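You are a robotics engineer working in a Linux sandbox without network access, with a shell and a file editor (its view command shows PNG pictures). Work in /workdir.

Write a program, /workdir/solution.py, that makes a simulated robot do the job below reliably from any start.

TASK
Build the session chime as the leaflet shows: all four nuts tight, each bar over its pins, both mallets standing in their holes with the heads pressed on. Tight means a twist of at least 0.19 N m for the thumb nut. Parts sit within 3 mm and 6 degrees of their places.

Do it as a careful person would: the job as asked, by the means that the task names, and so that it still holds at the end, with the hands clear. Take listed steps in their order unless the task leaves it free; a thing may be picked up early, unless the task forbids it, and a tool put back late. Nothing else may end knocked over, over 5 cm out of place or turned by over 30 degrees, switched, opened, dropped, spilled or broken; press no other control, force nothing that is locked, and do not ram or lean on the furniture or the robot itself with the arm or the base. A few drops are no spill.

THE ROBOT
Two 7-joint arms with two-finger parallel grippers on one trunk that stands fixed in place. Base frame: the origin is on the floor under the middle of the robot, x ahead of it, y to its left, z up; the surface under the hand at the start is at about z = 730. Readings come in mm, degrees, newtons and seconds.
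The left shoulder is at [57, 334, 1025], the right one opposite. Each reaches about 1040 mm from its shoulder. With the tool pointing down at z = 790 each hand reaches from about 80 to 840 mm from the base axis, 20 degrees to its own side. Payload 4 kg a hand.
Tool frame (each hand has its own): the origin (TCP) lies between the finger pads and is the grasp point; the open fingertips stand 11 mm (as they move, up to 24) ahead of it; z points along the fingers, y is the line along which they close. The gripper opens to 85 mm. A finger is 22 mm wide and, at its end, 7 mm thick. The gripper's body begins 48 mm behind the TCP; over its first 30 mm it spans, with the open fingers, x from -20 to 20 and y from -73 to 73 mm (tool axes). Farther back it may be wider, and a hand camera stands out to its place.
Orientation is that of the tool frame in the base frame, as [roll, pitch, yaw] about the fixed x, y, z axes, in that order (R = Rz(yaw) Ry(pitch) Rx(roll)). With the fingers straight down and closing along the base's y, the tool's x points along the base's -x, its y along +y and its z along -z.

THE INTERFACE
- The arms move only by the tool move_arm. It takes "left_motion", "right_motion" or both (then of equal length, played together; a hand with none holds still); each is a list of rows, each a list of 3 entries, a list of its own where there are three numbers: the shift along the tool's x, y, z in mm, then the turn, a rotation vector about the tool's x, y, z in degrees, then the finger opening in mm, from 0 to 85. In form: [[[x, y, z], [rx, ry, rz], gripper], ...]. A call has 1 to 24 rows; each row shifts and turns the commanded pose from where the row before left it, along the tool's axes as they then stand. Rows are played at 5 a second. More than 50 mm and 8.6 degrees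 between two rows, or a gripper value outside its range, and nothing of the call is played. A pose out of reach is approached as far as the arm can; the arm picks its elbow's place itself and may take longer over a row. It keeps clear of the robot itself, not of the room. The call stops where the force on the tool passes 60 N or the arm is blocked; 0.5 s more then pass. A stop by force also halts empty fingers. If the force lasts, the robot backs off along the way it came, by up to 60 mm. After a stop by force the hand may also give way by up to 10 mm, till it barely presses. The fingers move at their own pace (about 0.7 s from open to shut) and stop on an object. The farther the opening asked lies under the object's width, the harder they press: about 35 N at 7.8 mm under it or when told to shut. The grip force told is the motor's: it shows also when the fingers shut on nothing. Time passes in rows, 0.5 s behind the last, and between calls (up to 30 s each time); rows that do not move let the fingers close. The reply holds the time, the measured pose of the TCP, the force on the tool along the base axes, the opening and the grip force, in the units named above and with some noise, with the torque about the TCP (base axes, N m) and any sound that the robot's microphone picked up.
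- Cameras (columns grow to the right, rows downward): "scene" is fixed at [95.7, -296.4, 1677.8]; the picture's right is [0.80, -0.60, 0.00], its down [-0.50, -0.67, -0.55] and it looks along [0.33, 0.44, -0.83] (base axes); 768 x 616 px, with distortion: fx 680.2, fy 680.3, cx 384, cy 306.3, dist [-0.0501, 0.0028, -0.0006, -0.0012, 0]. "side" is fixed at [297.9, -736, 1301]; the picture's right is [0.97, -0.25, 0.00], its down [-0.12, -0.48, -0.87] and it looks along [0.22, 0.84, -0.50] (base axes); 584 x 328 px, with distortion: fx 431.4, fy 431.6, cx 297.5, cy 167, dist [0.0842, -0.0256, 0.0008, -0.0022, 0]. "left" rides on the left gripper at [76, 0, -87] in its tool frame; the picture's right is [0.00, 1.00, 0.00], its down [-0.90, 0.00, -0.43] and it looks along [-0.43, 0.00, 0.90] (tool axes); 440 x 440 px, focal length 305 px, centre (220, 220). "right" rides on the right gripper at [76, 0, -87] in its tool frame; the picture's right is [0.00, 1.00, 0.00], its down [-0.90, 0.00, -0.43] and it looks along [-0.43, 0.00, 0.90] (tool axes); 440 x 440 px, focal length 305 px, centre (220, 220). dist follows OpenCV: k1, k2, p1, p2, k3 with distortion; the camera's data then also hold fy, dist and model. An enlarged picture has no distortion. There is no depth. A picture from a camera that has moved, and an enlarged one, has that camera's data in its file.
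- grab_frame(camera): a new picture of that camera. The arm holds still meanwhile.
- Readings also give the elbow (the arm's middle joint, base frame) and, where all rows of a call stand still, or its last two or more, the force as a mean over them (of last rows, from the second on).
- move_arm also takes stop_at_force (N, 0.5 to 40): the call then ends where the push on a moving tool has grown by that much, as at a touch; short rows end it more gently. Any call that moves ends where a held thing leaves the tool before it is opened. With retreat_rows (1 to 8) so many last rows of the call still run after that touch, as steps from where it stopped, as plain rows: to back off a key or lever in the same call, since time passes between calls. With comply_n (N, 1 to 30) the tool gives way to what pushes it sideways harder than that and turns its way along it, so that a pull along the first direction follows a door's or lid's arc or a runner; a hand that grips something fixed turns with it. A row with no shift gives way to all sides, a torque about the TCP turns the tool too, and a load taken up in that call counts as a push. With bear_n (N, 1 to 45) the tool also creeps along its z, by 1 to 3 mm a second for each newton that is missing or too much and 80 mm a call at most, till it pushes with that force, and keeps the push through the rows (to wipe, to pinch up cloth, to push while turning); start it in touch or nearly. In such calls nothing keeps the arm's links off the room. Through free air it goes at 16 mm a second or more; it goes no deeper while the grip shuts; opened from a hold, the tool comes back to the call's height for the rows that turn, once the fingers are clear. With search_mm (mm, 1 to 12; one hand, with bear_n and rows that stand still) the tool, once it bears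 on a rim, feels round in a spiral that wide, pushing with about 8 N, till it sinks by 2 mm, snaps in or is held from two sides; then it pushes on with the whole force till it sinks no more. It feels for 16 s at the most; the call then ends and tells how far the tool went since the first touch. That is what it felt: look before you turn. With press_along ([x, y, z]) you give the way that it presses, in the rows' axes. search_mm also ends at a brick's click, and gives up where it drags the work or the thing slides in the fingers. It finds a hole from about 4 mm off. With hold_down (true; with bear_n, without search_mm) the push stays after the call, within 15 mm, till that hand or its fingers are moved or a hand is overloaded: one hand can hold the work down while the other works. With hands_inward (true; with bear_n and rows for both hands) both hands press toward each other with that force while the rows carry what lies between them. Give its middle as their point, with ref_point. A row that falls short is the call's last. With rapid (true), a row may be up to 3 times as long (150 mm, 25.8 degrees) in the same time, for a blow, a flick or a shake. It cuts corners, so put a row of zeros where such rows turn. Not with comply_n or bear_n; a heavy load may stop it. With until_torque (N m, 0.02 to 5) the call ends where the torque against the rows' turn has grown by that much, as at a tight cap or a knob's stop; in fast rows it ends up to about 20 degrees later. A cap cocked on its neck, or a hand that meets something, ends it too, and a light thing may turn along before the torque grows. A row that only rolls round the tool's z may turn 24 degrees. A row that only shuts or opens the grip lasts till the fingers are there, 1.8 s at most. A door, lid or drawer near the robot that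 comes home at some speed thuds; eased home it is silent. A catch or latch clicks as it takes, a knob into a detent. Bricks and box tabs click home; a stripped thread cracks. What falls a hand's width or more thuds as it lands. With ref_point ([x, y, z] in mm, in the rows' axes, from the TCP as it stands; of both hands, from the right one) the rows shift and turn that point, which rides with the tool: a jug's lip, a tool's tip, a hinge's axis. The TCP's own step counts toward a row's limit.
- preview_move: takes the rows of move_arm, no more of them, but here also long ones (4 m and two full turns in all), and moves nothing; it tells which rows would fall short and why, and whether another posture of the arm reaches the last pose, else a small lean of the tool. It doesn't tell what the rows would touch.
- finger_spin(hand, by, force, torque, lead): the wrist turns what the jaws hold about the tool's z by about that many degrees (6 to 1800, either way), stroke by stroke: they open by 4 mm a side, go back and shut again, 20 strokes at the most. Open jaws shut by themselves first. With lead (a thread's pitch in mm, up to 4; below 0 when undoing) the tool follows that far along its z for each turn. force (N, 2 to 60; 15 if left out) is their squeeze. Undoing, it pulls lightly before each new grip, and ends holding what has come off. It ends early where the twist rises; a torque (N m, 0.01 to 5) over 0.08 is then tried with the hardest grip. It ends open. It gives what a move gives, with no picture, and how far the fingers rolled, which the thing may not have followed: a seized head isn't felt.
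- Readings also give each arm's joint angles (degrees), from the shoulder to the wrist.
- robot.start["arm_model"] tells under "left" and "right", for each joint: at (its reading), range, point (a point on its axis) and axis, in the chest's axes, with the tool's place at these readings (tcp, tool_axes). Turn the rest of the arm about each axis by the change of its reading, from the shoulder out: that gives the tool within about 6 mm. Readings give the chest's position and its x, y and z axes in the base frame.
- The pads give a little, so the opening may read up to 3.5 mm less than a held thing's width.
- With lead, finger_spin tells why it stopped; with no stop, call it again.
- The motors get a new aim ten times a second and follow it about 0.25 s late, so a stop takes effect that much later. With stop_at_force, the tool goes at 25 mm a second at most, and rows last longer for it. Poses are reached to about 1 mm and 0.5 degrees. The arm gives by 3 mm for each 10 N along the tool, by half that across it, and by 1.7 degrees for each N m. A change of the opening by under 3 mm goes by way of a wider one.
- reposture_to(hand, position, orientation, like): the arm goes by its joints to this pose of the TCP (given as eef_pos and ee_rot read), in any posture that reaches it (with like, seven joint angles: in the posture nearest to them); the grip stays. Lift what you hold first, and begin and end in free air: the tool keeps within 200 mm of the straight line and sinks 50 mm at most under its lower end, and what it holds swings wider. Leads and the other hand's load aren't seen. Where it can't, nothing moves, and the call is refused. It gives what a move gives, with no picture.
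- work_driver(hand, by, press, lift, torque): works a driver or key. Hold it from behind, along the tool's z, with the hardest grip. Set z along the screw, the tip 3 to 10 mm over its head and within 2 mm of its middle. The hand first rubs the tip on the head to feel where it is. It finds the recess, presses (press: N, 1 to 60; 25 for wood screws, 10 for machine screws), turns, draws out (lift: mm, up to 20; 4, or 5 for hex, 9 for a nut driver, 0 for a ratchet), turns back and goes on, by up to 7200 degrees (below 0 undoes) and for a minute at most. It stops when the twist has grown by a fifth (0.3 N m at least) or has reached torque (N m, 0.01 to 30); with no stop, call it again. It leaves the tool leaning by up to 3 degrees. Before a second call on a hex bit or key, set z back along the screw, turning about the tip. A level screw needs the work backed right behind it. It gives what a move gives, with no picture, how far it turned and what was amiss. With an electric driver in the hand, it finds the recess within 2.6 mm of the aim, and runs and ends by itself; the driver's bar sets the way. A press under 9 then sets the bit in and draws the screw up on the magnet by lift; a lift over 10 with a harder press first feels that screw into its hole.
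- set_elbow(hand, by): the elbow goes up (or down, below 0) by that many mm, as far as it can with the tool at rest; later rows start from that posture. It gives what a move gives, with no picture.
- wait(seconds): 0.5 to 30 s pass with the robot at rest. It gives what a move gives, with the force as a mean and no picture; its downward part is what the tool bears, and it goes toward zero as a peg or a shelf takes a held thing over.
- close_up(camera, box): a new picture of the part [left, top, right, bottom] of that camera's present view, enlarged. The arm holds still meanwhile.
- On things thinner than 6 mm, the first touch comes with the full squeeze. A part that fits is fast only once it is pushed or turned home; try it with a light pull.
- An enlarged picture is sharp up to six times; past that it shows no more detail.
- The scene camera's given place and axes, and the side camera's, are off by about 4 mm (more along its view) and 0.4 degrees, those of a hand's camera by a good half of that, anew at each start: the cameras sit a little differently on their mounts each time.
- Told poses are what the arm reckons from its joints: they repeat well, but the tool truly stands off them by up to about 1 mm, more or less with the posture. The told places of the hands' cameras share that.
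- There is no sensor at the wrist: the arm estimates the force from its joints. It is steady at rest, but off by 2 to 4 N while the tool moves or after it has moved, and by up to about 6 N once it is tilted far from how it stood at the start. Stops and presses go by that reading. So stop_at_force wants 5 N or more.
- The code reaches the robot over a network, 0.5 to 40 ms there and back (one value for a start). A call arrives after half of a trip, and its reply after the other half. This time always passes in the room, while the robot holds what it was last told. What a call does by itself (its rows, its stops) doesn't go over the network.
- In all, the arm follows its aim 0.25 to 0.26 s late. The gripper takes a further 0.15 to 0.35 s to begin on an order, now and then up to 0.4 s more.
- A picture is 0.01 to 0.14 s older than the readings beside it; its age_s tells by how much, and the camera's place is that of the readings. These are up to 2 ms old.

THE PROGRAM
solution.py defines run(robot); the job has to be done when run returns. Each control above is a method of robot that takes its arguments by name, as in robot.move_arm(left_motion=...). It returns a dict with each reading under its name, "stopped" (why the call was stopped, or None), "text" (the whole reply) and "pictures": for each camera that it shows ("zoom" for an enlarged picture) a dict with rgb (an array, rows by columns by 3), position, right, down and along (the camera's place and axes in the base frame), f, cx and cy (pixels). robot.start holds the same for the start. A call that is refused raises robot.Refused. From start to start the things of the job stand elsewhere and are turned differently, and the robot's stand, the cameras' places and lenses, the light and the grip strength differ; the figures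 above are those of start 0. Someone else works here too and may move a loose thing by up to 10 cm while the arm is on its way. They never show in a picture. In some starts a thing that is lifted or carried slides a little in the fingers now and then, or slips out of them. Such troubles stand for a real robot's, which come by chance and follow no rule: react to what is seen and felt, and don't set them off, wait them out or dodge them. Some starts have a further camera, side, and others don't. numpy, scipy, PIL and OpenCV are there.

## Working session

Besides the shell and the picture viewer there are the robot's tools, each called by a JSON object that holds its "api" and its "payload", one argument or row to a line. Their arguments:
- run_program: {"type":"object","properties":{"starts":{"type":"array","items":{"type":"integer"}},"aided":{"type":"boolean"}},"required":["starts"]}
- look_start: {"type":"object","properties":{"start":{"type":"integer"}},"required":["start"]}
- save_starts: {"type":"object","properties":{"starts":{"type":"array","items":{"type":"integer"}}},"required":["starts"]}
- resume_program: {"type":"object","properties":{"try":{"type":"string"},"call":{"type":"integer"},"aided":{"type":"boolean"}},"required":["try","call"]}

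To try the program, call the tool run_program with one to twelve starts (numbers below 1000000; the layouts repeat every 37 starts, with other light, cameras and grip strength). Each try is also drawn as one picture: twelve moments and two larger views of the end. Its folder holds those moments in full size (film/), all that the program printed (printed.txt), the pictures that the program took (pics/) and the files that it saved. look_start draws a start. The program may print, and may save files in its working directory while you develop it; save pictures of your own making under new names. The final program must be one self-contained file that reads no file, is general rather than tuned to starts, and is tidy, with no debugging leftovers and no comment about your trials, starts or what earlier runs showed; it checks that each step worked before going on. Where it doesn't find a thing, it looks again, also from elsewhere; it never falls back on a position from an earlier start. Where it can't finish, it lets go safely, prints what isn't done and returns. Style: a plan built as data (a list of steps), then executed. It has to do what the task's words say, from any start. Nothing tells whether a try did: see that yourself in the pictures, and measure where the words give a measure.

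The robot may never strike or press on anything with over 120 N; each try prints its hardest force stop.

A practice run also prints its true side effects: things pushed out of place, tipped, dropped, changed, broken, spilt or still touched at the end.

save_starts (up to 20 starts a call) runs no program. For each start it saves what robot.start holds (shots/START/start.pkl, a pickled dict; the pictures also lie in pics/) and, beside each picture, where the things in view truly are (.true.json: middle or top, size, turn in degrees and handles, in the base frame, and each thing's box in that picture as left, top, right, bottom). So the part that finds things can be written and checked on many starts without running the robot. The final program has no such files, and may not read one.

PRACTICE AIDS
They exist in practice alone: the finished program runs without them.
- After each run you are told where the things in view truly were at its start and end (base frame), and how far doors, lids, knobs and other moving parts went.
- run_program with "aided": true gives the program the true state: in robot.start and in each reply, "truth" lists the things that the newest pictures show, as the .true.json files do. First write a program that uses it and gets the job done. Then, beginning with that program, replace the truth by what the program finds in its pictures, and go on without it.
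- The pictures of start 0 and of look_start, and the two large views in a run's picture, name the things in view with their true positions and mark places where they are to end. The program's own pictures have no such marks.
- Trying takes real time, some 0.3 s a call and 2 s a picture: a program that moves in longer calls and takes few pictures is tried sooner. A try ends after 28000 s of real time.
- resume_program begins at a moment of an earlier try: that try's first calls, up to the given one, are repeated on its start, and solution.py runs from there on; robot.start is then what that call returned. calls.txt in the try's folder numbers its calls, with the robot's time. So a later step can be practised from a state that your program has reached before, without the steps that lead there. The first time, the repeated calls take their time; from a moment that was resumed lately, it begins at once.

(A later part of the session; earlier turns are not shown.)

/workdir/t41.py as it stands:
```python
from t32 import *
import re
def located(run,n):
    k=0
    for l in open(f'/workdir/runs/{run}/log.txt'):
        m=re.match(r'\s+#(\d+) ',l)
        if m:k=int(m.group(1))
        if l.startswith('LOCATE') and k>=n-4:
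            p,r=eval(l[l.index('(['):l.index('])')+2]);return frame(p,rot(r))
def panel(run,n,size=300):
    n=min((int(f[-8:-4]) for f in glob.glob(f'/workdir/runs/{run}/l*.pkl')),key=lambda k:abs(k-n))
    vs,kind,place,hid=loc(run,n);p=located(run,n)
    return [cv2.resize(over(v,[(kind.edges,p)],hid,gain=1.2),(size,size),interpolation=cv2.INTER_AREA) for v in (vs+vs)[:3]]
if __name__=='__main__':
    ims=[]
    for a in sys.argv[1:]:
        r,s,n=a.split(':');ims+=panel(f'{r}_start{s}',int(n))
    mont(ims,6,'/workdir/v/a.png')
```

{"api": "run_program", "payload": {
  "starts": [3,7,8,9,2,4,42,54]
}}

```text
start 3: the program ran to its end; ended at 1414 s after 570 calls; force stops 0; side effects: none; picture: runs/027_start3/film.png
truly, at the start (base frame, mm): sound box middle [641.0, 132.0, 758.0], turned -90.0 degrees; pin rail middle [765.0, 165.0, 743.0], turned -89.0 degrees; pin rail middle [826.0, 109.0, 743.0], turned -96.0 degrees; red bar middle [656.0, 419.0, 747.0], turned 5.0 degrees; orange bar middle [781.0, 430.0, 747.0], turned 5.0 degrees; yellow bar middle [572.0, 411.0, 747.0], turned 5.0 degrees; green bar middle [823.0, 433.0, 747.0], turned 5.0 degrees; blue bar middle [698.0, 422.0, 747.0], turned 5.0 degrees; purple bar middle [614.0, 415.0, 747.0], turned 5.0 degrees; pink bar middle [1001.0, 412.0, 733.0], turned -22.0 degrees; mallet stick middle [644.0, -154.0, 809.0], turned 78.0 degrees; mallet stick middle [693.0, -164.0, 809.0], turned 78.0 degrees; thumb nut middle [513.0, 144.0, 737.0], turned -155.0 degrees; thumb nut middle [448.0, -95.0, 737.0], turned -149.0 degrees; thumb nut middle [839.0, -109.0, 737.0], turned -52.0 degrees; thumb nut middle [773.0, -188.0, 737.0], turned -89.0 degrees
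truly, at the end (base frame, mm): sound box middle [641.0, 132.0, 758.0], turned -90.0 degrees; pin rail middle [677.0, 151.0, 779.0], turned -93.0 degrees; pin rail middle [606.0, 150.0, 779.0], turned -87.0 degrees; red bar middle [643.0, 259.0, 783.0], turned -90.0 degrees; orange bar middle [642.0, 223.0, 783.0], turned 90.0 degrees; yellow bar middle [642.0, 187.0, 783.0], turned -90.0 degrees; green bar middle [642.0, 151.0, 783.0], turned 91.0 degrees; blue bar middle [641.0, 115.0, 783.0], turned -89.0 degrees; purple bar middle [642.0, 79.0, 783.0], turned -90.0 degrees; pink bar middle [888.0, 494.0, 733.0], turned 26.0 degrees; mallet stick middle [611.0, -36.0, 815.0], turned 120.0 degrees; mallet stick middle [671.0, -37.0, 815.0], turned 48.0 degrees; thumb nut middle [598.0, 296.0, 785.0], turned 159.0 degrees; thumb nut middle [685.0, 296.0, 791.0], turned 95.0 degrees; thumb nut middle [669.0, 5.0, 791.0], turned -152.0 degrees; thumb nut middle [613.0, 5.0, 791.0], turned -147.0 degrees
#355 pink bar: the pink bar had to be pulled into reach
#376 pink bar: the pink bar had to be pulled into reach
#396 pink bar: the pink bar had to be pulled into reach
#415 pink bar: the pink bar had to be pulled into reach
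#429 pink bar: the pink bar had to be pulled into reach
#474 pink bar: a pink bar was not found
#474 not done: pink bar
fitted 16 real 1903 s cpu 240 elbows 458 -358 rss 479

start 7: the program ran to its end; ended at 1060 s after 470 calls; force stops 0; side effects: none; picture: runs/027_start7/film.png
truly, at the start (base frame, mm): sound box middle [537.0, -34.0, 758.0], turned -90.0 degrees; pin rail middle [673.0, 34.0, 743.0], turned -88.0 degrees; pin rail middle [721.0, -62.0, 743.0], turned -90.0 degrees; red bar middle [529.0, 303.0, 747.0], turned -3.0 degrees; orange bar middle [655.0, 298.0, 747.0], turned -3.0 degrees; yellow bar middle [445.0, 307.0, 747.0], turned -3.0 degrees; green bar middle [697.0, 296.0, 747.0], turned -3.0 degrees; blue bar middle [571.0, 302.0, 747.0], turned -3.0 degrees; purple bar middle [487.0, 305.0, 747.0], turned -3.0 degrees; pink bar middle [869.0, 180.0, 733.0], turned 84.0 degrees; mallet stick middle [630.0, -288.0, 809.0], turned 96.0 degrees; mallet stick middle [679.0, -283.0, 809.0], turned 96.0 degrees; thumb nut middle [623.0, -393.0, 737.0], turned -76.0 degrees; thumb nut middle [542.0, -278.0, 737.0], turned -69.0 degrees; thumb nut middle [315.0, -171.0, 737.0], turned -76.0 degrees; thumb nut middle [381.0, -58.0, 737.0], turned 34.0 degrees
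truly, at the end (base frame, mm): sound box middle [538.0, -34.0, 758.0], turned -90.0 degrees; pin rail middle [574.0, -16.0, 779.0], turned -93.0 degrees; pin rail middle [503.0, -15.0, 779.0], turned -87.0 degrees; red bar middle [539.0, 92.0, 783.0], turned 90.0 degrees; orange bar middle [539.0, 56.0, 783.0], turned 90.0 degrees; yellow bar middle [539.0, 21.0, 783.0], turned 90.0 degrees; green bar middle [538.0, -16.0, 783.0], turned 90.0 degrees; blue bar middle [538.0, -52.0, 783.0], turned 90.0 degrees; purple bar middle [538.0, -88.0, 783.0], turned 90.0 degrees; pink bar middle [537.0, -124.0, 783.0], turned 90.0 degrees; mallet stick middle [507.0, -203.0, 815.0], turned 61.0 degrees; mallet stick middle [567.0, -204.0, 815.0], turned 61.0 degrees; thumb nut middle [565.0, -162.0, 791.0], turned 137.0 degrees; thumb nut middle [509.0, -161.0, 791.0], turned 134.0 degrees; thumb nut middle [583.0, 130.0, 791.0], turned -110.0 degrees; thumb nut middle [496.0, 130.0, 785.0], turned 51.0 degrees
#224 orange bar: the part slipped out
#226 orange bar: the left arm was stopped (stopped in row 3 (left hand): the held thing left th
#351 pink bar: the pink bar had to be pulled into reach
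fitted 17 real 1472 s cpu 126 elbows 388 -420 rss 407

start 8: the program ran to its end; ended at 1016 s after 451 calls; force stops 0; side effects: none; picture: runs/027_start8/film.png
truly, at the start (base frame, mm): sound box middle [395.0, 69.0, 758.0], turned 49.0 degrees; pin rail middle [634.0, 136.0, 743.0], turned 75.0 degrees; pin rail middle [734.0, 47.0, 743.0], turned -88.0 degrees; red bar middle [545.0, 388.0, 747.0], turned 19.0 degrees; orange bar middle [664.0, 429.0, 747.0], turned 19.0 degrees; yellow bar middle [465.0, 361.0, 747.0], turned 19.0 degrees; green bar middle [704.0, 442.0, 747.0], turned 19.0 degrees; blue bar middle [585.0, 402.0, 747.0], turned 19.0 degrees; purple bar middle [505.0, 375.0, 747.0], turned 19.0 degrees; pink bar middle [841.0, 376.0, 733.0], turned 152.0 degrees; mallet stick middle [573.0, -172.0, 809.0], turned 91.0 degrees; mallet stick middle [623.0, -172.0, 809.0], turned 91.0 degrees; thumb nut middle [467.0, -273.0, 737.0], turned 35.0 degrees; thumb nut middle [748.0, -264.0, 737.0], turned -147.0 degrees; thumb nut middle [669.0, -300.0, 737.0], turned 152.0 degrees; thumb nut middle [515.0, -190.0, 737.0], turned -140.0 degrees
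truly, at the end (base frame, mm): sound box middle [395.0, 70.0, 758.0], turned 49.0 degrees; pin rail middle [357.0, 80.0, 779.0], turned -135.0 degrees; pin rail middle [409.0, 32.0, 779.0], turned -128.0 degrees; red bar middle [311.0, -26.0, 783.0], turned 48.0 degrees; orange bar middle [336.0, 1.0, 783.0], turned 48.0 degrees; yellow bar middle [359.0, 28.0, 783.0], turned 48.0 degrees; green bar middle [382.0, 55.0, 783.0], turned 48.0 degrees; blue bar middle [407.0, 83.0, 783.0], turned 48.0 degrees; purple bar middle [430.0, 110.0, 783.0], turned 49.0 degrees; pink bar middle [454.0, 137.0, 783.0], turned 49.0 degrees; mallet stick middle [483.0, 217.0, 815.0], turned 162.0 degrees; mallet stick middle [529.0, 177.0, 815.0], turned 83.0 degrees; thumb nut middle [458.0, 184.0, 785.0], turned 82.0 degrees; thumb nut middle [500.0, 147.0, 791.0], turned -178.0 degrees; thumb nut middle [254.0, -25.0, 791.0], turned 48.0 degrees; thumb nut middle [319.0, -82.0, 791.0], turned 98.0 degrees
#317 pink bar: the pink bar had to be pulled into reach
fitted 17 real 1408 s cpu 87 elbows 405 -369 rss 419

start 9: the program ran to its end; ended at 1398 s after 599 calls; force stops 0; side effects: none; picture: runs/027_start9/film.png
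truly, at the start (base frame, mm): sound box middle [545.0, 12.0, 758.0], turned -90.0 degrees; pin rail middle [426.0, -61.0, 743.0], turned -79.0 degrees; pin rail middle [717.0, 24.0, 743.0], turned -87.0 degrees; red bar middle [569.0, 321.0, 747.0], turned -5.0 degrees; orange bar middle [695.0, 311.0, 747.0], turned -5.0 degrees; yellow bar middle [485.0, 328.0, 747.0], turned -5.0 degrees; green bar middle [737.0, 308.0, 747.0], turned -5.0 degrees; blue bar middle [611.0, 318.0, 747.0], turned -5.0 degrees; purple bar middle [527.0, 324.0, 747.0], turned -5.0 degrees; pink bar middle [910.0, 291.0, 733.0], turned -151.0 degrees; mallet stick middle [661.0, -197.0, 809.0], turned 96.0 degrees; mallet stick middle [710.0, -192.0, 809.0], turned 96.0 degrees; thumb nut middle [501.0, -334.0, 737.0], turned -112.0 degrees; thumb nut middle [646.0, -104.0, 737.0], turned 64.0 degrees; thumb nut middle [660.0, -292.0, 737.0], turned 155.0 degrees; thumb nut middle [800.0, -249.0, 737.0], turned 1.0 degrees
truly, at the end (base frame, mm): sound box middle [545.0, 12.0, 758.0], turned -90.0 degrees; pin rail middle [580.0, 32.0, 779.0], turned -93.0 degrees; pin rail middle [509.0, 31.0, 779.0], turned 93.0 degrees; red bar middle [544.0, 139.0, 783.0], turned -90.0 degrees; orange bar middle [545.0, 103.0, 783.0], turned -90.0 degrees; yellow bar middle [545.0, 68.0, 783.0], turned 90.0 degrees; green bar middle [545.0, 31.0, 783.0], turned 90.0 degrees; blue bar middle [545.0, -4.0, 783.0], turned -90.0 degrees; purple bar middle [545.0, -40.0, 783.0], turned -90.0 degrees; pink bar middle [545.0, -77.0, 783.0], turned -90.0 degrees; mallet stick middle [515.0, -156.0, 815.0], turned 144.0 degrees; mallet stick middle [575.0, -156.0, 815.0], turned 144.0 degrees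; thumb nut middle [517.0, -115.0, 791.0], turned 169.0 degrees; thumb nut middle [501.0, 177.0, 785.0], turned 83.0 degrees; thumb nut middle [588.0, 177.0, 791.0], turned 51.0 degrees; thumb nut middle [573.0, -115.0, 791.0], turned -106.0 degrees
#82 rail 2: the rail is not where it was
#231 thumb nut 4: the part slipped out
#232 thumb nut 4: the right arm was stopped (stopped in row 1 (right hand): the held thing left
#358 yellow bar: the left arm was stopped (stopped in row 12 (left hand): the held thing left t
#432 blue bar: the part has slid too far in the fingers
fitted 17 real 1986 s cpu 251 elbows 445 -407 rss 419

start 2: the program ran to its end; ended at 1492 s after 630 calls; force stops 0; side effects: none; picture: runs/027_start2/film.png
truly, at the start (base frame, mm): sound box middle [653.0, 30.0, 758.0], turned -89.0 degrees; pin rail middle [769.0, 7.0, 743.0], turned -90.0 degrees; pin rail middle [818.0, 53.0, 743.0], turned -87.0 degrees; red bar middle [616.0, 343.0, 747.0], turned 10.0 degrees; orange bar middle [740.0, 365.0, 747.0], turned 10.0 degrees; yellow bar middle [533.0, 329.0, 747.0], turned 10.0 degrees; green bar middle [781.0, 372.0, 747.0], turned 10.0 degrees; blue bar middle [657.0, 351.0, 747.0], turned 10.0 degrees; purple bar middle [574.0, 336.0, 747.0], turned 10.0 degrees; pink bar middle [470.0, 145.0, 733.0], turned 140.0 degrees; mallet stick middle [667.0, -254.0, 809.0], turned 87.0 degrees; mallet stick middle [717.0, -257.0, 809.0], turned 87.0 degrees; thumb nut middle [530.0, -349.0, 737.0], turned -2.0 degrees; thumb nut middle [756.0, -380.0, 737.0], turned -158.0 degrees; thumb nut middle [417.0, -63.0, 737.0], turned -171.0 degrees; thumb nut middle [525.0, 25.0, 737.0], turned -116.0 degrees
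truly, at the end (base frame, mm): sound box middle [654.0, 29.0, 758.0], turned -89.0 degrees; pin rail middle [689.0, 48.0, 779.0], turned 88.0 degrees; pin rail middle [618.0, 48.0, 779.0], turned -86.0 degrees; red bar middle [652.0, 156.0, 783.0], turned 91.0 degrees; orange bar middle [653.0, 121.0, 783.0], turned 91.0 degrees; yellow bar middle [653.0, 84.0, 783.0], turned 91.0 degrees; green bar middle [655.0, 48.0, 783.0], turned 91.0 degrees; blue bar middle [655.0, 12.0, 783.0], turned 91.0 degrees; purple bar middle [655.0, -24.0, 783.0], turned 91.0 degrees; pink bar middle [657.0, -60.0, 783.0], turned 91.0 degrees; mallet stick middle [687.0, -139.0, 815.0], turned 139.0 degrees; mallet stick middle [627.0, -140.0, 815.0], turned 141.0 degrees; thumb nut middle [684.0, -97.0, 791.0], turned -135.0 degrees; thumb nut middle [628.0, -98.0, 791.0], turned 122.0 degrees; thumb nut middle [694.0, 195.0, 785.0], turned -159.0 degrees; thumb nut middle [607.0, 193.0, 791.0], turned 77.0 degrees
#61 rail 1: cannot tell how the part lies in the hand
#71 rail 1: the rail is not where it was
#149 thumb nut 1: the left arm was stopped (stopped in row 7 (left hand): the held thing left t
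#289 thumb nut 3: the box is not where it was
#313 thumb nut 4: the part slipped out
#314 thumb nut 4: the right arm was stopped (stopped in row 1 (right hand): the held thing left
#335 thumb nut 4: the nut is not where it was
fitted 17 real 2109 s cpu 290 elbows 386 -418 rss 411

start 4: the program ran to its end; ended at 1121 s after 487 calls; force stops 0; side effects: none; picture: runs/027_start4/film.png
truly, at the start (base frame, mm): sound box middle [470.0, 9.0, 758.0], turned 172.0 degrees; pin rail middle [714.0, -53.0, 743.0], turned -85.0 degrees; pin rail middle [770.0, -29.0, 743.0], turned -89.0 degrees; red bar middle [696.0, 252.0, 747.0], turned 6.0 degrees; orange bar middle [821.0, 265.0, 747.0], turned 6.0 degrees; yellow bar middle [612.0, 243.0, 747.0], turned 6.0 degrees; green bar middle [863.0, 269.0, 747.0], turned 6.0 degrees; blue bar middle [737.0, 256.0, 747.0], turned 6.0 degrees; purple bar middle [654.0, 247.0, 747.0], turned 6.0 degrees; pink bar middle [486.0, 168.0, 733.0], turned -148.0 degrees; mallet stick middle [645.0, -316.0, 809.0], turned 86.0 degrees; mallet stick middle [695.0, -319.0, 809.0], turned 86.0 degrees; thumb nut middle [548.0, -151.0, 737.0], turned 153.0 degrees; thumb nut middle [430.0, -204.0, 737.0], turned 144.0 degrees; thumb nut middle [486.0, -269.0, 737.0], turned -38.0 degrees; thumb nut middle [590.0, -199.0, 737.0], turned -4.0 degrees
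truly, at the end (base frame, mm): sound box middle [470.0, 11.0, 758.0], turned 171.0 degrees; pin rail middle [484.0, -27.0, 779.0], turned -12.0 degrees; pin rail middle [494.0, 44.0, 779.0], turned -6.0 degrees; red bar middle [595.0, -8.0, 783.0], turned -9.0 degrees; orange bar middle [560.0, -3.0, 783.0], turned -9.0 degrees; yellow bar middle [524.0, 3.0, 783.0], turned -9.0 degrees; green bar middle [489.0, 9.0, 783.0], turned -8.0 degrees; blue bar middle [454.0, 14.0, 783.0], turned 172.0 degrees; purple bar middle [418.0, 20.0, 783.0], turned -9.0 degrees; pink bar middle [383.0, 25.0, 783.0], turned 171.0 degrees; mallet stick middle [309.0, 68.0, 815.0], turned 120.0 degrees; mallet stick middle [299.0, 9.0, 815.0], turned -180.0 degrees; thumb nut middle [640.0, 28.0, 791.0], turned 89.0 degrees; thumb nut middle [349.0, 59.0, 785.0], turned 160.0 degrees; thumb nut middle [340.0, 4.0, 791.0], turned -100.0 degrees; thumb nut middle [626.0, -58.0, 791.0], turned -75.0 degrees
#57 rail 1: the rail is not where it was
#298 green bar: the fingers did not close on the part
fitted 17 real 1656 s cpu 197 elbows 356 -357 rss 414

start 42: the program ran to its end; ended at 1136 s after 498 calls; force stops 0; side effects: none; picture: runs/027_start42/film.png
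truly, at the start (base frame, mm): sound box middle [563.0, -33.0, 758.0], turned -89.0 degrees; pin rail middle [659.0, -67.0, 743.0], turned -92.0 degrees; pin rail middle [715.0, 10.0, 743.0], turned -86.0 degrees; red bar middle [568.0, 255.0, 747.0], turned 2.0 degrees; orange bar middle [694.0, 259.0, 747.0], turned 2.0 degrees; yellow bar middle [484.0, 253.0, 747.0], turned 2.0 degrees; green bar middle [736.0, 260.0, 747.0], turned 2.0 degrees; blue bar middle [610.0, 256.0, 747.0], turned 2.0 degrees; purple bar middle [526.0, 254.0, 747.0], turned 2.0 degrees; pink bar middle [827.0, 329.0, 733.0], turned -143.0 degrees; mallet stick middle [589.0, -323.0, 809.0], turned 93.0 degrees; mallet stick middle [639.0, -320.0, 809.0], turned 93.0 degrees; thumb nut middle [467.0, 14.0, 737.0], turned 158.0 degrees; thumb nut middle [351.0, -327.0, 737.0], turned 130.0 degrees; thumb nut middle [440.0, -388.0, 737.0], turned -177.0 degrees; thumb nut middle [376.0, 10.0, 737.0], turned -62.0 degrees
truly, at the end (base frame, mm): sound box middle [563.0, -32.0, 758.0], turned -89.0 degrees; pin rail middle [598.0, -13.0, 779.0], turned -92.0 degrees; pin rail middle [527.0, -14.0, 779.0], turned -86.0 degrees; red bar middle [562.0, 94.0, 783.0], turned 91.0 degrees; orange bar middle [561.0, 59.0, 783.0], turned 91.0 degrees; yellow bar middle [562.0, 23.0, 783.0], turned 91.0 degrees; green bar middle [563.0, -13.0, 783.0], turned -90.0 degrees; blue bar middle [564.0, -49.0, 783.0], turned -89.0 degrees; purple bar middle [564.0, -86.0, 783.0], turned -89.0 degrees; pink bar middle [564.0, -122.0, 783.0], turned -89.0 degrees; mallet stick middle [595.0, -200.0, 815.0], turned 153.0 degrees; mallet stick middle [535.0, -201.0, 815.0], turned 153.0 degrees;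 thumb nut middle [604.0, 132.0, 785.0], turned 120.0 degrees; thumb nut middle [537.0, -160.0, 791.0], turned 62.0 degrees; thumb nut middle [592.0, -159.0, 791.0], turned 87.0 degrees; thumb nut middle [517.0, 131.0, 791.0], turned -121.0 degrees
#64 rail 1: the right arm was stopped (stopped in row 7 (right hand): the held thing left the 
#308 green bar: the left arm was stopped (stopped in row 8 (left hand): the held thing left the
fitted 17 real 1640 s cpu 184 elbows 389 -372 rss 404

start 54: the program ran to its end; ended at 1516 s after 586 calls; force stops 0; side effects: none; picture: runs/027_start54/film.png
truly, at the start (base frame, mm): sound box middle [506.0, 30.0, 758.0], turned 95.0 degrees; pin rail middle [662.0, 29.0, 743.0], turned 72.0 degrees; pin rail middle [762.0, 5.0, 743.0], turned -94.0 degrees; red bar middle [556.0, 359.0, 747.0], turned -4.0 degrees; orange bar middle [682.0, 350.0, 747.0], turned -4.0 degrees; yellow bar middle [473.0, 365.0, 747.0], turned -4.0 degrees; green bar middle [724.0, 347.0, 747.0], turned -4.0 degrees; blue bar middle [598.0, 356.0, 747.0], turned -4.0 degrees; purple bar middle [514.0, 362.0, 747.0], turned -4.0 degrees; pink bar middle [946.0, 247.0, 733.0], turned 141.0 degrees; mallet stick middle [685.0, -219.0, 809.0], turned 95.0 degrees; mallet stick middle [735.0, -214.0, 809.0], turned 95.0 degrees; thumb nut middle [680.0, -297.0, 737.0], turned 79.0 degrees; thumb nut middle [565.0, -234.0, 737.0], turned -75.0 degrees; thumb nut middle [732.0, -308.0, 737.0], turned -16.0 degrees; thumb nut middle [733.0, -360.0, 737.0], turned -173.0 degrees
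truly, at the end (base frame, mm): sound box middle [505.0, 30.0, 758.0], turned 95.0 degrees; pin rail middle [471.0, 8.0, 779.0], turned 92.0 degrees; pin rail middle [542.0, 15.0, 779.0], turned 98.0 degrees; red bar middle [516.0, -96.0, 783.0], turned -85.0 degrees; orange bar middle [513.0, -61.0, 783.0], turned -84.0 degrees; yellow bar middle [510.0, -24.0, 783.0], turned -85.0 degrees; green bar middle [507.0, 11.0, 783.0], turned -84.0 degrees; blue bar middle [504.0, 47.0, 783.0], turned -84.0 degrees; purple bar middle [500.0, 84.0, 783.0], turned -84.0 degrees; pink bar middle [497.0, 119.0, 783.0], turned 95.0 degrees; mallet stick middle [461.0, 195.0, 815.0], turned 74.0 degrees; mallet stick middle [520.0, 201.0, 815.0], turned 129.0 degrees; thumb nut middle [466.0, 154.0, 791.0], turned 51.0 degrees; thumb nut middle [522.0, 159.0, 785.0], turned -14.0 degrees; thumb nut middle [563.0, -130.0, 791.0], turned -163.0 degrees; thumb nut middle [477.0, -137.0, 791.0], turned 43.0 degrees
#330 pink bar: the pink bar had to be pulled into reach
#395 mallet stick 1: the right arm was stopped (stopped in row 12 (right hand): the held thing 
#481 mallet stick 2: the left arm was stopped (stopped in row 11 (left hand): the held thing le
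fitted 17 real 2139 s cpu 343 elbows 430 -382 rss 566
```

```bash
cd /workdir; grep -nE "PULL|LOCATE|NOTE|suspect|GRIP pink" runs/027_start3/log.txt | tail -70 | cut -c1-260; cat ev.py | head -30
```

```text
430:PULL pink bar left ([1001.6, 411.2, 735.9], [-0.0, 0.0, 68.5]) tilt 46 [1000.  430.  760.] [938. 425. 761.] False ([936.8, 405.5, 735.9], [-0.0, 0.0, 68.5])
438:NOTE pink bar: the pink bar had to be pulled into reach
446:suspect 0.95 [941. 405. 732.] tilt 1
447:suspect 0.21 [949. 450. 761.] tilt 44
459:LOCATE pink bar 0.96 ([940.7, 404.9, 735.7], [-0.1, 0.4, 78.9]) middle [940.6 404.9 732.7] tilt 0
460:PULL pink bar left ([940.7, 404.9, 735.7], [-0.1, 0.4, 78.9]) tilt 40 [967. 434. 757.] [906. 447. 757.] True ([906.8, 411.6, 735.8], [0.0, 0.4, 116.6])
468:NOTE pink bar: the pink bar had to be pulled into reach
476:suspect 0.96 [912. 402. 732.] tilt 0
477:suspect 0.60 [895. 401. 748.] tilt 73
478:suspect 0.38 [889. 457. 733.] tilt 2
479:suspect 0.35 [878. 443. 760.] tilt 16
480:suspect 0.30 [874. 435. 779.] tilt 100
491:LOCATE pink bar 0.95 ([911.4, 402.2, 735.6], [0.4, 0.2, 112.6]) middle [911.4 402.2 732.6] tilt 0
492:PULL pink bar left ([911.4, 402.2, 735.6], [0.4, 0.2, 112.6]) tilt 34 [923. 473. 757.] [902. 445. 758.] True ([898.1, 396.6, 735.7], [0.5, 0.2, 128.4])
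500:NOTE pink bar: the pink bar had to be pulled into reach
508:suspect 0.94 [910. 401. 732.] tilt 0
509:suspect 0.48 [936. 347. 731.] tilt 2
510:suspect 0.39 [884. 454. 734.] tilt 4
511:suspect 0.24 [867. 446. 775.] tilt 65
522:LOCATE pink bar 0.95 ([909.0, 400.6, 736.1], [0.7, 0.3, 115.6]) middle [909.  400.6 733.1] tilt 1
523:PULL pink bar left ([909.0, 400.6, 736.1], [0.7, 0.3, 115.6]) tilt 28 [898. 420. 763.] [894. 485. 763.] False ([904.5, 465.4, 736.1], [0.7, 0.3, 115.6])
530:NOTE pink bar: the pink bar had to be pulled into reach
536:suspect 0.94 [904. 463. 732.] tilt 1
537:suspect 0.52 [900. 459. 743.] tilt 14
538:suspect 0.38 [930. 409. 733.] tilt 3
545:LOCATE pink bar 0.95 ([903.6, 463.2, 735.5], [0.2, 0.1, 116.1]) middle [903.6 463.2 732.5] tilt 0
546:PULL pink bar left ([903.6, 463.2, 735.5], [0.2, 0.1, 116.1]) tilt 28 [912. 444. 762.] [897. 475. 762.] False ([888.2, 494.7, 735.5], [0.2, 0.1, 116.1])
553:NOTE pink bar: the pink bar had to be pulled into reach
559:suspect 0.92 [889. 494. 732.] tilt 0
560:suspect 0.37 [916. 441. 730.] tilt 1
573:LOCATE pink bar 0.36 ([914.5, 440.1, 730.1], [95.3, 152.6, -0.7]) middle [914.5 440.2 733.1] tilt 180
595:suspect 0.94 [889. 494. 733.] tilt 0
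596:suspect 0.38 [916. 441. 731.] tilt 0
612:LOCATE pink bar 0.36 ([914.5, 440.4, 729.6], [-94.9, -152.5, 0.2]) middle [914.5 440.4 732.6] tilt 180
613:NOTE pink bar: a pink bar was not found
614:NOTE not done: pink bar
import sys,re
run,a,b=sys.argv[1],int(sys.argv[2]),int(sys.argv[3]);w=int(sys.argv[4]) if len(sys.argv)>4 else 150;n=0
for l in open(f'/workdir/runs/{run}/log.txt'):
    m=re.match(r'\s+#(\d+) ',l)
    if m: n=int(m.group(1));continue
    if a<=n<=b and not l.startswith(('  way','suspect','letters')): print(n,l.strip()[:w])
```

View /workdir/runs/027_start3/film.png

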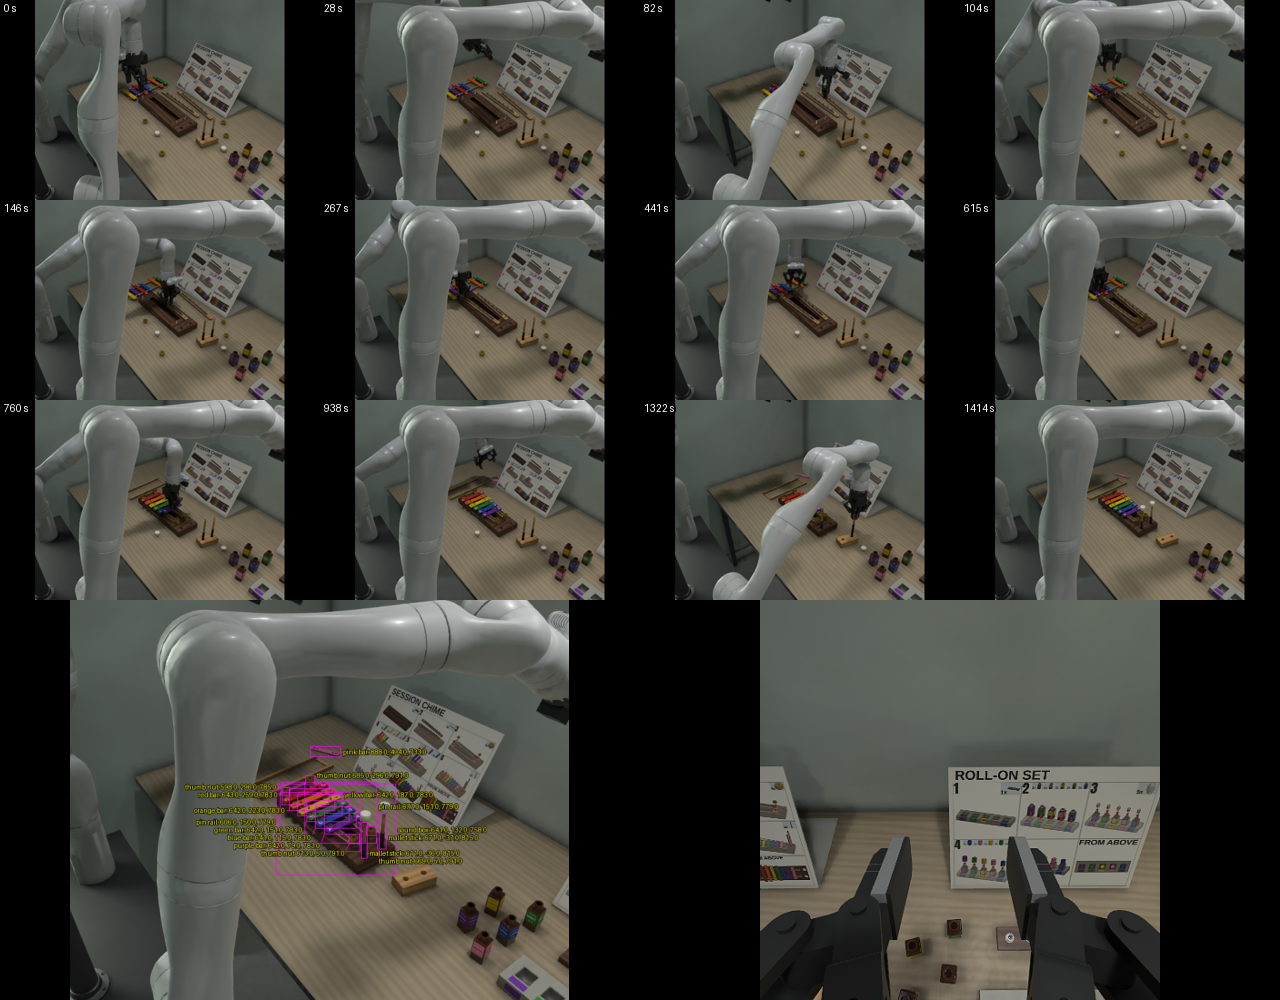

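```bash
cd /workdir; cat t65.py; cat t55.py | head -40; cat t18.py | head -60
```

```text
from t63 import *
def pulls(b,step,p,n=7):
    for i in range(n):
        t=time.time();r=chain(b,step,p,1)
        if r!=['NOGRIP']: print('   ',r);return
        r=pull(b,step.kind)
        if not isinstance(r,tuple): print('   ',r,'%.0fs'%(time.time()-t));return
        b.pulled_from.append(p.pose);b.loose.remove(p);p=Part(p.kind,frame(r[-1][0],rot(r[-1][1])),True);b.loose.append(p)
        print('    pull',r[0],r[2],'hook' if r[-2] else 'press',(r[4]-r[3])[:2],'->',p.middle.round(),'yaw %.0f'%heading(p.pose[:,0]),'%.0fs'%(time.time()-t),flush=True)
for a in sys.argv[1:]:
    if a[0]=='c': b,step,p=case(*CASES[int(a[1:])])
    else:
        b=state(RUNS[int(a)]);plan=make_plan(b.box.pose);step=plan[12]
        for st in plan[:12]: b.fitted[st.title]=st.kind,st.seat
        p=[q for q in b.loose if q.kind is step.kind][0];b.loose=[q for q in b.loose if q.kind in (STICK,HEAD,step.kind)]
    print(a,p.kind.name,p.middle.round(),'yaw %.0f'%heading(p.pose[:,0]),flush=True);pulls(b,step,p)
from t41 import *
import t18,re
def overview(run,n0,k=3):
    b=state(run)
    for f in sorted(glob.glob(f"/workdir/runs/{run}/v*_survey.pkl"))[:8][::-1]: v=view(b,f);v.arm.table_tone=table_tone(v)
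    fs=[f for f in sorted(glob.glob(f'/workdir/runs/{run}/v*_round.pkl')) if n0<int(f[-14:-10])][:k]
    return b,[view(b,f) for f in fs]
if __name__=='__main__':
  for run in sorted(f.split('/')[-1] for f in glob.glob('/workdir/runs/'+sys.argv[1]+'')):
    n=0
    for l in open(f'/workdir/runs/{run}/log.txt'):
        m=re.match(r'\s+#(\d+) ',l)
        if m: n=int(m.group(1))
        if l.startswith('DROP stick'):
            pt=vec(*eval(l[11:l.index(']')+1]));b,vs=overview(run,n);st=[p for p in b.loose if p.kind is STICK]
            g=[np.array(eval(x[x.index('(['):x.index('])')+2])[0]) for x in open(f'/workdir/runs/{run}/log.txt') if x.startswith('GRIP mallet stick')][0]
            b.loose.remove(min(st,key=lambda p:np.linalg.norm(p.pose[:3,3]-g)));L=[];t18.log=lambda *a:L.append(a);t=time.time();pt[2]=TABLE
            b.suspects(vs,(pt[0]-260,pt[0]+260,pt[1]-260,pt[1]+260),STICK,pt)
            print(run,[(a[0][8:],a[1].astype(int).tolist(),a[2][5:]) for a in L[:4]],'%.0fs'%(time.time()-t),flush=True)
import sys,time,pickle,glob,types,os
os.chdir('/tmp'); sys.path.insert(0,'/workdir')
from mont import mont
src=''.join(open(f).read() for f in sorted(glob.glob('/workdir/src/[a-w]_*.py'))+['/workdir/src/dev.py'])
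exec(compile(src,'lib','exec'),globals())
def log(*a): 
    if a[0] in os.environ.get('L','').split(','): print('  ',*a)
def fake(run):
    s=int(run.split('start')[1])
    R=types.SimpleNamespace(start=pickle.load(open(f'/workdir/shots/{s}/start.pkl','rb')))
    b=Builder(R);arms={a.name:a for a in b.arms}
    fs=sorted(glob.glob(f'/workdir/runs/{run}/v*.pkl'))
    b.views=[]
    for f in fs:
        d=pickle.load(open(f,'rb'));a=arms[d['hand']];a.mount_error=d['err']
        if 'survey' in f:
            a.pose=d['tool'];a.width=d['width'];b.views.append(View(d['pic'],a))
    for a in b.arms: a.pose=a.aim=a.ready
    return b
if __name__=='__main__':
  from t15 import TR
  for run in sys.argv[1:]:
    b=fake(run);s=int(run.split('start')[1]);t=time.time()
    pose,sh=find_box(b.views)
    if s in TR and abs(wrap(heading(pose[:,0])-TR[s][2]))>90: pose=pose@flat(0,0,0,180)
    b.box=Part(BOX,pose);b.take_stock()
    print(run,'box %.2f'%sh,len(b.loose),'min merit %.2f'%min(p.merit for p in b.loose),len(b.clutter),'%.0fs'%(time.time()-t))
    for step in make_plan(pose):
        t=time.time()
        try:
            g=b.choose_grip(step);print('      direct' if b.goal_for(Load(g.arm,step.kind,g.held,g.tool@g.held),step)[0] is not None else '      DETOUR','%.1fs'%(time.time()-t))
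            b.loose.remove(g.part)
        except Trouble as e: print('   !!',step.title,e,[show(p.pose)[0] for p in b.loose if p.kind is step.kind],'%.1fs'%(time.time()-t))
        b.fitted[step.title]=step.kind,step.seat
```

```bash
cd /workdir; cat src/a_core.py
```

```text
"""Builds the session chime: rails, thumb nuts, bars, mallet sticks and heads.

Lengths are in mm, angles in degrees, poses are 4 x 4 matrices in the base frame.
"""
import contextlib
import functools
import itertools
import math
from collections import namedtuple

import cv2
import numpy as np
from scipy import ndimage, optimize
from scipy.spatial.transform import Rotation


class Trouble(Exception):
    """A step did not work out; it may be tried again."""


class BoxMoved(Trouble):
    """The box is not where it was last seen."""


class NoWay(Trouble):
    """The hand cannot get to a pose from where it stands."""


def note(*words):
    print(*words)


# ---------------------------------------------------------------- geometry

def vec(*values):
    return np.array(values, float)


UP = vec(0, 0, 1)


def unit(v):
    return v / np.maximum(np.linalg.norm(v, axis=-1, keepdims=True), 1e-9)


def rot(vector):
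    return cv2.Rodrigues(np.radians(np.asarray(vector, float)))[0]


def rotvec(R):
    return Rotation.from_matrix(R).as_rotvec(degrees=True)


def frame(position=(0, 0, 0), R=np.eye(3)):
    T = np.eye(4)
    T[:3, :3], T[:3, 3] = R, position
    return T


def flat(x, y, z, yaw=0.0):
    return frame((x, y, z), rot((0, 0, yaw)))


def inv(T):
    return frame(-T[:3, :3].T @ T[:3, 3], T[:3, :3].T)


def apply(T, points):
    return np.asarray(points, float) @ T[:3, :3].T + T[:3, 3]


def shifted(T, shift):
    return frame(T[:3, 3] + shift, T[:3, :3])


def backed(tool, distance):
    return tool @ frame((0, 0, -distance))


def heading(v):
    return math.degrees(math.atan2(v[1], v[0]))


def direction(angle):
    return vec(math.cos(math.radians(angle)), math.sin(math.radians(angle)), 0)


def wrap(angle, period=360.0):
    return (angle + period / 2) % period - period / 2


def angle_between(a, b):
    return np.degrees(np.arccos(np.clip(unit(a) @ unit(b), -1, 1)))


def swing(a, b):
    """The shortest turn that takes direction a to direction b, as a rotation vector."""
    return unit(np.cross(a, b)) * angle_between(a, b)


def tool_rotation(yaw, tilt=(0, 0, 0)):
    """Fingers down with the camera toward yaw, then tilted by a level rotation vector."""
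    return rot(tilt) @ rot((0, 0, yaw)) @ np.diag([1.0, -1.0, -1.0])


def yaw_and_tilt(R):
    tilt = swing(-UP, R[:, 2])
    return heading((rot(tilt).T @ R)[:, 0]), tilt


def lean(toward, angle):
    """The tilt that swings the fingers from straight down toward a heading."""
    return angle * direction(toward - 90)


# ---------------------------------------------------------------- blocks
# Solids are arrays with one row for each block: its middle, half sizes and rotation.

NOTHING = np.empty((0, 15))


def corners(xs, ys, zs):
    return np.array(list(itertools.product(xs, ys, zs)), float)


def block(xs, ys, zs):
    ends = np.array([xs, ys, zs], float)
    return np.r_[ends.mean(1), np.abs(ends[:, 1] - ends[:, 0]) / 2, np.eye(3).ravel()][None]


def posed(pose, blocks):
    turned = pose[:3, :3] @ blocks[:, 6:].reshape(-1, 3, 3)
    return np.hstack([apply(pose, blocks[:, :3]), blocks[:, 3:6], turned.reshape(-1, 9)])


def block_corners(blocks, margin=0.0):
    signs = corners((-1, 1), (-1, 1), (-1, 1))
    return blocks[:, None, :3] + np.einsum("nij,nkj->nki", blocks[:, 6:].reshape(-1, 3, 3),
                                           signs * (blocks[:, None, 3:6] + margin))


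def gap(these, those, enough=40.0):
    """A lower bound of the distance between two solids, negative where they overlap."""
    spread = lambda b: np.einsum("nij,nj->ni", np.abs(b[:, 6:].reshape(-1, 3, 3)), b[:, 3:6])
    apart = np.abs(these[:, None, :3] - those[:, :3]) - spread(these)[:, None] - spread(those)
    i, k = np.nonzero(apart.max(-1) < enough)
    if not len(i):
        return enough
    a, b = these[i], those[k]
    A, B, offset = a[:, 6:].reshape(-1, 3, 3), b[:, 6:].reshape(-1, 3, 3), b[:, :3] - a[:, :3]
    across = np.abs(A.transpose(0, 2, 1) @ B)
    on_a = np.abs(np.einsum("nij,ni->nj", A, offset)) - a[:, 3:6] - np.einsum("nij,nj->ni", across, b[:, 3:6])
    on_b = np.abs(np.einsum("nij,ni->nj", B, offset)) - b[:, 3:6] - np.einsum("nij,ni->nj", across, a[:, 3:6])
    return min(enough, np.hstack([on_a, on_b, apart[i, k]]).max(1).min())


def shaded(points, eye, blocks):
    """Which of the points a block hides from the eye."""
    middle, size = points.mean(0), np.ptp(points, axis=0).max() + 150
    blocks = blocks[np.linalg.norm(blocks[:, :3] - middle, axis=1) - np.linalg.norm(blocks[:, 3:6], axis=1) < size]
    R, half = blocks[:, 6:].reshape(-1, 3, 3), blocks[:, 3:6] - 0.4
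    start = np.einsum("nij,pni->pnj", R, points[:, None] - blocks[:, :3])
    way = np.einsum("nij,pi->pnj", R, eye - points) + 1e-9
    a, b = (-half - start) / way, (half - start) / way
    return (np.maximum(np.minimum(a, b).max(-1), 0.012) < np.maximum(a, b).min(-1)).any(1)


# ---------------------------------------------------------------- arms

ROW_SHIFT, ROW_TURN, CALL_ROWS = 40.0, 8.3, 24
UPPER_ARM, FOREARM, WRIST_TO_TCP = 421.0, 314.5, 309.5
NEAREST, ARM_SPAN, STEEPEST, STRAIGHTEST, MOST_BENT = 265.0, 728.0, 82.0, 7.0, 110.0
# Walls may stand beside the table, so elbows and hands keep within these distances from its middle.
ELBOW_ROOM, HAND_ROOM = 485.0, 560.0


class Posture(namedtuple("Posture", "stretch rise bend twist elbow leeway")):
    """stretch: from shoulder to wrist. rise: of the upper arm. bend and twist: of the last two joints.

    leeway: how much farther the arm may come across the front of the body.
    """

    def cramped(self):
        return self.stretch < NEAREST or self.rise > STEEPEST or self.bend < STRAIGHTEST

    def passable(self):
        return (NEAREST - 30 < self.stretch < ARM_SPAN + 6 and 0 < self.bend < MOST_BENT + 3 and self.leeway > -15
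                and abs(self.elbow[1]) < ELBOW_ROOM + 10)

    def near_wall(self):
        """Whether the elbow, which the arm places by itself, might swing out too far."""
        return abs(self.elbow[1]) > ELBOW_ROOM - 60 or self.stretch < NEAREST + 50


def fingertip(opening):
    """How far the fingertips stand ahead of the TCP."""
    return 24.0 - 57.0 * (0.998 - np.sqrt(1 - (opening / 114.0 - 0.087) ** 2))


class Arm:
    def __init__(self, robot, name):
        self.robot, self.name = robot, name
        start = robot.start
        model = start["arm_model"][name]
        chest = frame(start["chest position"], np.array(start["chest axes"]).T)
        self.shoulder = apply(chest, model["point"][1])
        self.side = 1 if name == "left" else -1
        self.ready = frame((500, 334 * self.side, 1080), tool_rotation(0))
        self.rest = frame((715, 420 * self.side, 1285), tool_rotation(0, lean(0, 60)))
        self.bias, self.sounds = np.zeros(3), ""
        self.read(start)
        self.aim = self.pose.copy()
        self.opening = 85.0
        self.told_mount = inv(self.pose) @ camera_frame(start["pictures"][name])
        self.focal = start["pictures"][name]["f"]
        self.mount_error, self.table_tone = np.eye(4), None
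        self.setbacks = []

    def read(self, reply):
        get = lambda key: np.array(reply[f"{self.name}_{key}"], float)
        self.pose = frame(get("eef_pos") - self.bias,
                          Rotation.from_euler("xyz", get("ee_rot"), degrees=True).as_matrix())
        self.joints, self.force, self.moment = get("joint angles"), get("ft_force"), get("moment")
        self.width, self.elbow = float(get("grip_width")), get("elbow")
        self.stopped, self.text, self.reply = reply["stopped"], reply["text"], reply
        self.sounds += "".join(line for line in self.text.splitlines() if line.startswith("heard"))

    def send(self, control, **arguments):
        try:
            self.read(getattr(self.robot, control)(**arguments))
        except self.robot.Refused as refusal:
            raise Trouble(f"{control} was refused: {refusal}") from refusal

    @property
    def position(self):
        return self.pose[:3, 3]

    def correct(self, error):
        """Takes a measured error out of the arm's readings."""
        self.bias = self.bias + error
        self.pose, self.aim = shifted(self.pose, -error), shifted(self.aim, -error)

    def resting(self):
        return np.linalg.norm(self.position - self.rest[:3, 3]) < 15

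    def posture(self, pose):
        """How the arm stands at the pose with its elbow up."""
        wrist = pose[:3, 3] - WRIST_TO_TCP * pose[:3, 2] - self.shoulder
        stretch, out = math.hypot(*wrist), direction(heading(wrist))
        spread = (UPPER_ARM ** 2 + stretch ** 2 - FOREARM ** 2) / (2 * UPPER_ARM * stretch)
        rise = math.asin(wrist[2] / stretch) + math.acos(min(spread, 1))
        elbow = UPPER_ARM * (math.cos(rise) * out + math.sin(rise) * UP)
        x, y, z = (wrist - elbow) @ pose[:3, :3]
        inward = pose[:3, :3] @ vec(y, -x, 0) @ vec(-out[1], out[0], 0)
        hinge = vec(y, -x, 0) * np.sign(inward)
        elbow, wrist = self.shoulder + elbow, self.shoulder + wrist
        return Posture(stretch, math.degrees(rise), math.degrees(math.atan2(inward, z)),
                       math.degrees(math.atan2(hinge[0], -hinge[1])), elbow,
                       min(self.side * elbow[1] - 5, max(self.side * wrist[1] - 150, wrist[0] - 230)))

    def reaches(self, pose, margin=0.0):
        posture = self.posture(pose)
        return (posture.stretch < ARM_SPAN - margin and posture.bend < MOST_BENT and posture.leeway > 0
                and abs(posture.elbow[1]) < ELBOW_ROOM and not posture.cramped())

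    def azimuth(self, point):
        return heading(point - self.shoulder)

    def twist(self, pose):
        return self.posture(pose).twist

    def present_twist(self, pose):
        """The twist at a pose on the present way, which may lie past half a turn."""
        if abs(wrap(self.twist(pose) - self.twist(self.pose))) > 20:
            return self.twist(pose)
        by_joint = -self.side * self.joints[6]
        return by_joint + wrap(self.twist(pose) - by_joint)

    def path(self, start, goal, step=ROW_SHIFT):
        """Poses on the straight line to the goal; the wrist turns through the middle of its range."""
        (yaw0, tilt0), (yaw1, tilt1) = yaw_and_tilt(start[:3, :3]), yaw_and_tilt(goal[:3, :3])
        turn = wrap(yaw1 - yaw0)
        if abs(turn) > 20:
            turn += 360 * round((self.twist(goal) - self.present_twist(start) - turn) / 360)
        shift = goal[:3, 3] - start[:3, 3]
        count = int(np.ceil(max(1e-3, np.linalg.norm(shift) / step,
                                np.hypot(turn, np.linalg.norm(tilt1 - tilt0)) / (ROW_TURN - 0.3))))
        return [frame(start[:3, 3] + s * shift, tool_rotation(yaw0 + s * turn, tilt0 + s * (tilt1 - tilt0)))
                for s in np.arange(1, count + 1) / count]

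    def rows(self, poses):
        rows, last = [], self.aim
        for pose in poses:
            step = inv(last) @ pose
            rows.append([step[:3, 3].tolist(), rotvec(step[:3, :3]).tolist(), float(self.opening)])
            last = pose
        return rows

    def play(self, poses, **options):
        """Sends the poses as rows; False if the motion was stopped on the way."""
        wary = not options and len(poses) > 7 and any(self.posture(pose).near_wall() for pose in poses)
        size = 4 if wary else CALL_ROWS
        for first in range(0, len(poses), size):
            if wary:
                self.raise_elbow()
            part = poses[first:first + size]
            self.send("move_arm", **{f"{self.name}_motion": self.rows(part)}, **options)
            self.aim = self.pose.copy() if self.stopped or "commanded pose" in self.text else part[-1]
            trace(self, options)
            if self.stopped or "out of reach" in self.text and first + size < len(poses):
                return False
        return True

    def route(self, goals, step=ROW_SHIFT):
        poses, last = [], self.aim
        for goal in goals:
            poses += self.path(last, goal, step)[:-1] + [goal, goal]
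            last = goal
        return poses

    def come_to(self, poses):
        """Plays the poses in free air and lets the hand come to rest at the last."""
        arrived = self.play(poses + [poses[-1]])
        if arrived and np.linalg.norm(self.position - poses[-1][:3, 3]) > 4:
            arrived = self.play([poses[-1]] * 6)
        off = inv(poses[-1]) @ self.pose
        distance, turn = np.linalg.norm(off[:3, 3]), rotvec(off[:3, :3])
        if not arrived or distance > 8 or np.linalg.norm(turn) > 3:
            log("SHORT", show(off), extra(self.text))  # dev
            self.aim = self.pose.copy()
            self.setbacks.append(poses[-1])
            if self.stopped:
                raise Trouble(f"the {self.name} arm was stopped ({self.stopped})")
            raise NoWay(f"the {self.name} arm fell short")
        self.aim = self.aim @ frame((0.9 if distance > 1.2 else 0.4) * off[:3, 3], rot(0.4 * turn))

    def go(self, *goals, opening=None, step=ROW_SHIFT):
        if opening is not None:
            self.opening = opening
        self.come_to(self.route(goals, step))

    def settle(self, goal, points, tolerance=0.45):
        """Goes to the goal and corrects till the points, given in the tool's frame, stand over their places."""
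        self.go(goal, step=15)
        for attempt in range(6):
            miss = (apply(goal, points) - apply(self.pose, points))
            turn = rotvec(goal[:3, :3] @ self.pose[:3, :3].T)
            askew = attempt < 3 and abs(turn[2]) > 0.3 and np.linalg.norm(miss[0, :2] - miss[-1, :2]) > 2 * tolerance
            if np.linalg.norm(miss.mean(0)[:2]) < tolerance and not askew:
                return
            aim = frame(self.aim[:3, 3] + 0.8 * miss.mean(0), rot(0.8 * turn[2] * askew * UP) @ self.aim[:3, :3])
            self.come_to([shifted(aim, 2 * UP), aim, aim])

    def feel(self, shift, force=7.0, step=2.0):
        """Moves slowly by the shift; True if the hand touched something on the way."""
        goal = shifted(self.aim, shift)
        return not self.play(self.route([goal], step), stop_at_force=force)

    def close_in(self, goal):
        """Advances along the tool's axis to the goal's depth, or to just short of a touch near it."""
        short = lambda: (goal[:3, 3] - self.position) @ goal[:3, 2]
        for _ in range(3):
            if short() > 0.7 and self.feel(short() * goal[:3, 2], step=3):
                if short() > 2.5:
                    raise Trouble("the fingers met something on the way in")
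                self.go(backed(self.aim, 1.2))
                return

    def grip(self, opening):
        self.opening = opening
        self.play([self.aim])

    def call(self, control, **arguments):
        self.send(control, hand=self.name, **arguments)
        self.aim = self.pose.copy()
        trace(self, control)

    def raise_elbow(self):
        top = self.posture(self.pose).elbow
        if np.linalg.norm(top - self.elbow) > 70 or self.side * self.elbow[1] > max(self.side * top[1] + 15, ELBOW_ROOM - 35):
            self.call("set_elbow", by=float(top[2] - self.elbow[2] + 10))

    def reposture(self, pose):
        """Goes to the pose by the joints, into the posture with the elbow up and the wrist unwound."""
        angles = Rotation.from_matrix(pose[:3, :3]).as_euler("xyz", degrees=True)
        self.call("reposture_to", position=(pose[:3, 3] + self.bias).tolist(), orientation=angles.tolist(),
                  like=[0, 20, 0, 80, 0, 80, 0])

    def unwind(self):
        """Brings an arm that has got into an awkward posture back to the usual one."""
        _, shoulder, swivel, _, forearm, wrist, _ = self.joints
        if min(shoulder, wrist) < 0 or max(abs(swivel), abs(forearm)) > 110:
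            R = self.aim[:3, :3]
            for nearer in (frame((*self.position[:2], 1080), R), frame(self.ready[:3, 3], R), self.ready):
                self.play(self.path(self.aim, nearer))
                with contextlib.suppress(Trouble):
                    self.reposture(self.ready)
                    return

    def camera(self, pose=None):
        return (self.pose if pose is None else pose) @ self.told_mount @ self.mount_error

    def look(self, points=None, margin=8.0):
        """A picture from the hand's camera, enlarged round the points if any are given."""
        box = None
        if points is not None:
            seen = apply(inv(self.camera()), np.atleast_2d(points))
            depth = np.maximum(seen[:, 2:], 20)
            pixels = np.clip(220 + self.focal * seen[:, :2] / depth, 0, 440)
            low, high = pixels.min(0), pixels.max(0)
            half = int(np.clip((high - low).max() / 2 + self.focal * margin / depth.mean(), 37, 220))
            u, v = np.clip(np.round((low + high) / 2).astype(int), half, 440 - half).tolist()
            box = [u - half, v - half, u + half, v + half] if half < 200 else None
        if box:
            picture = self.robot.close_up(camera=self.name, box=box)["pictures"]["zoom"]
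        else:
            picture = self.robot.grab_frame(camera=self.name)["pictures"][self.name]
        return View(picture, self)


def camera_frame(picture):
    R = np.column_stack([picture["right"], picture["down"], picture["along"]])
    return frame(picture["position"], Rotation.from_matrix(R).as_matrix())
```

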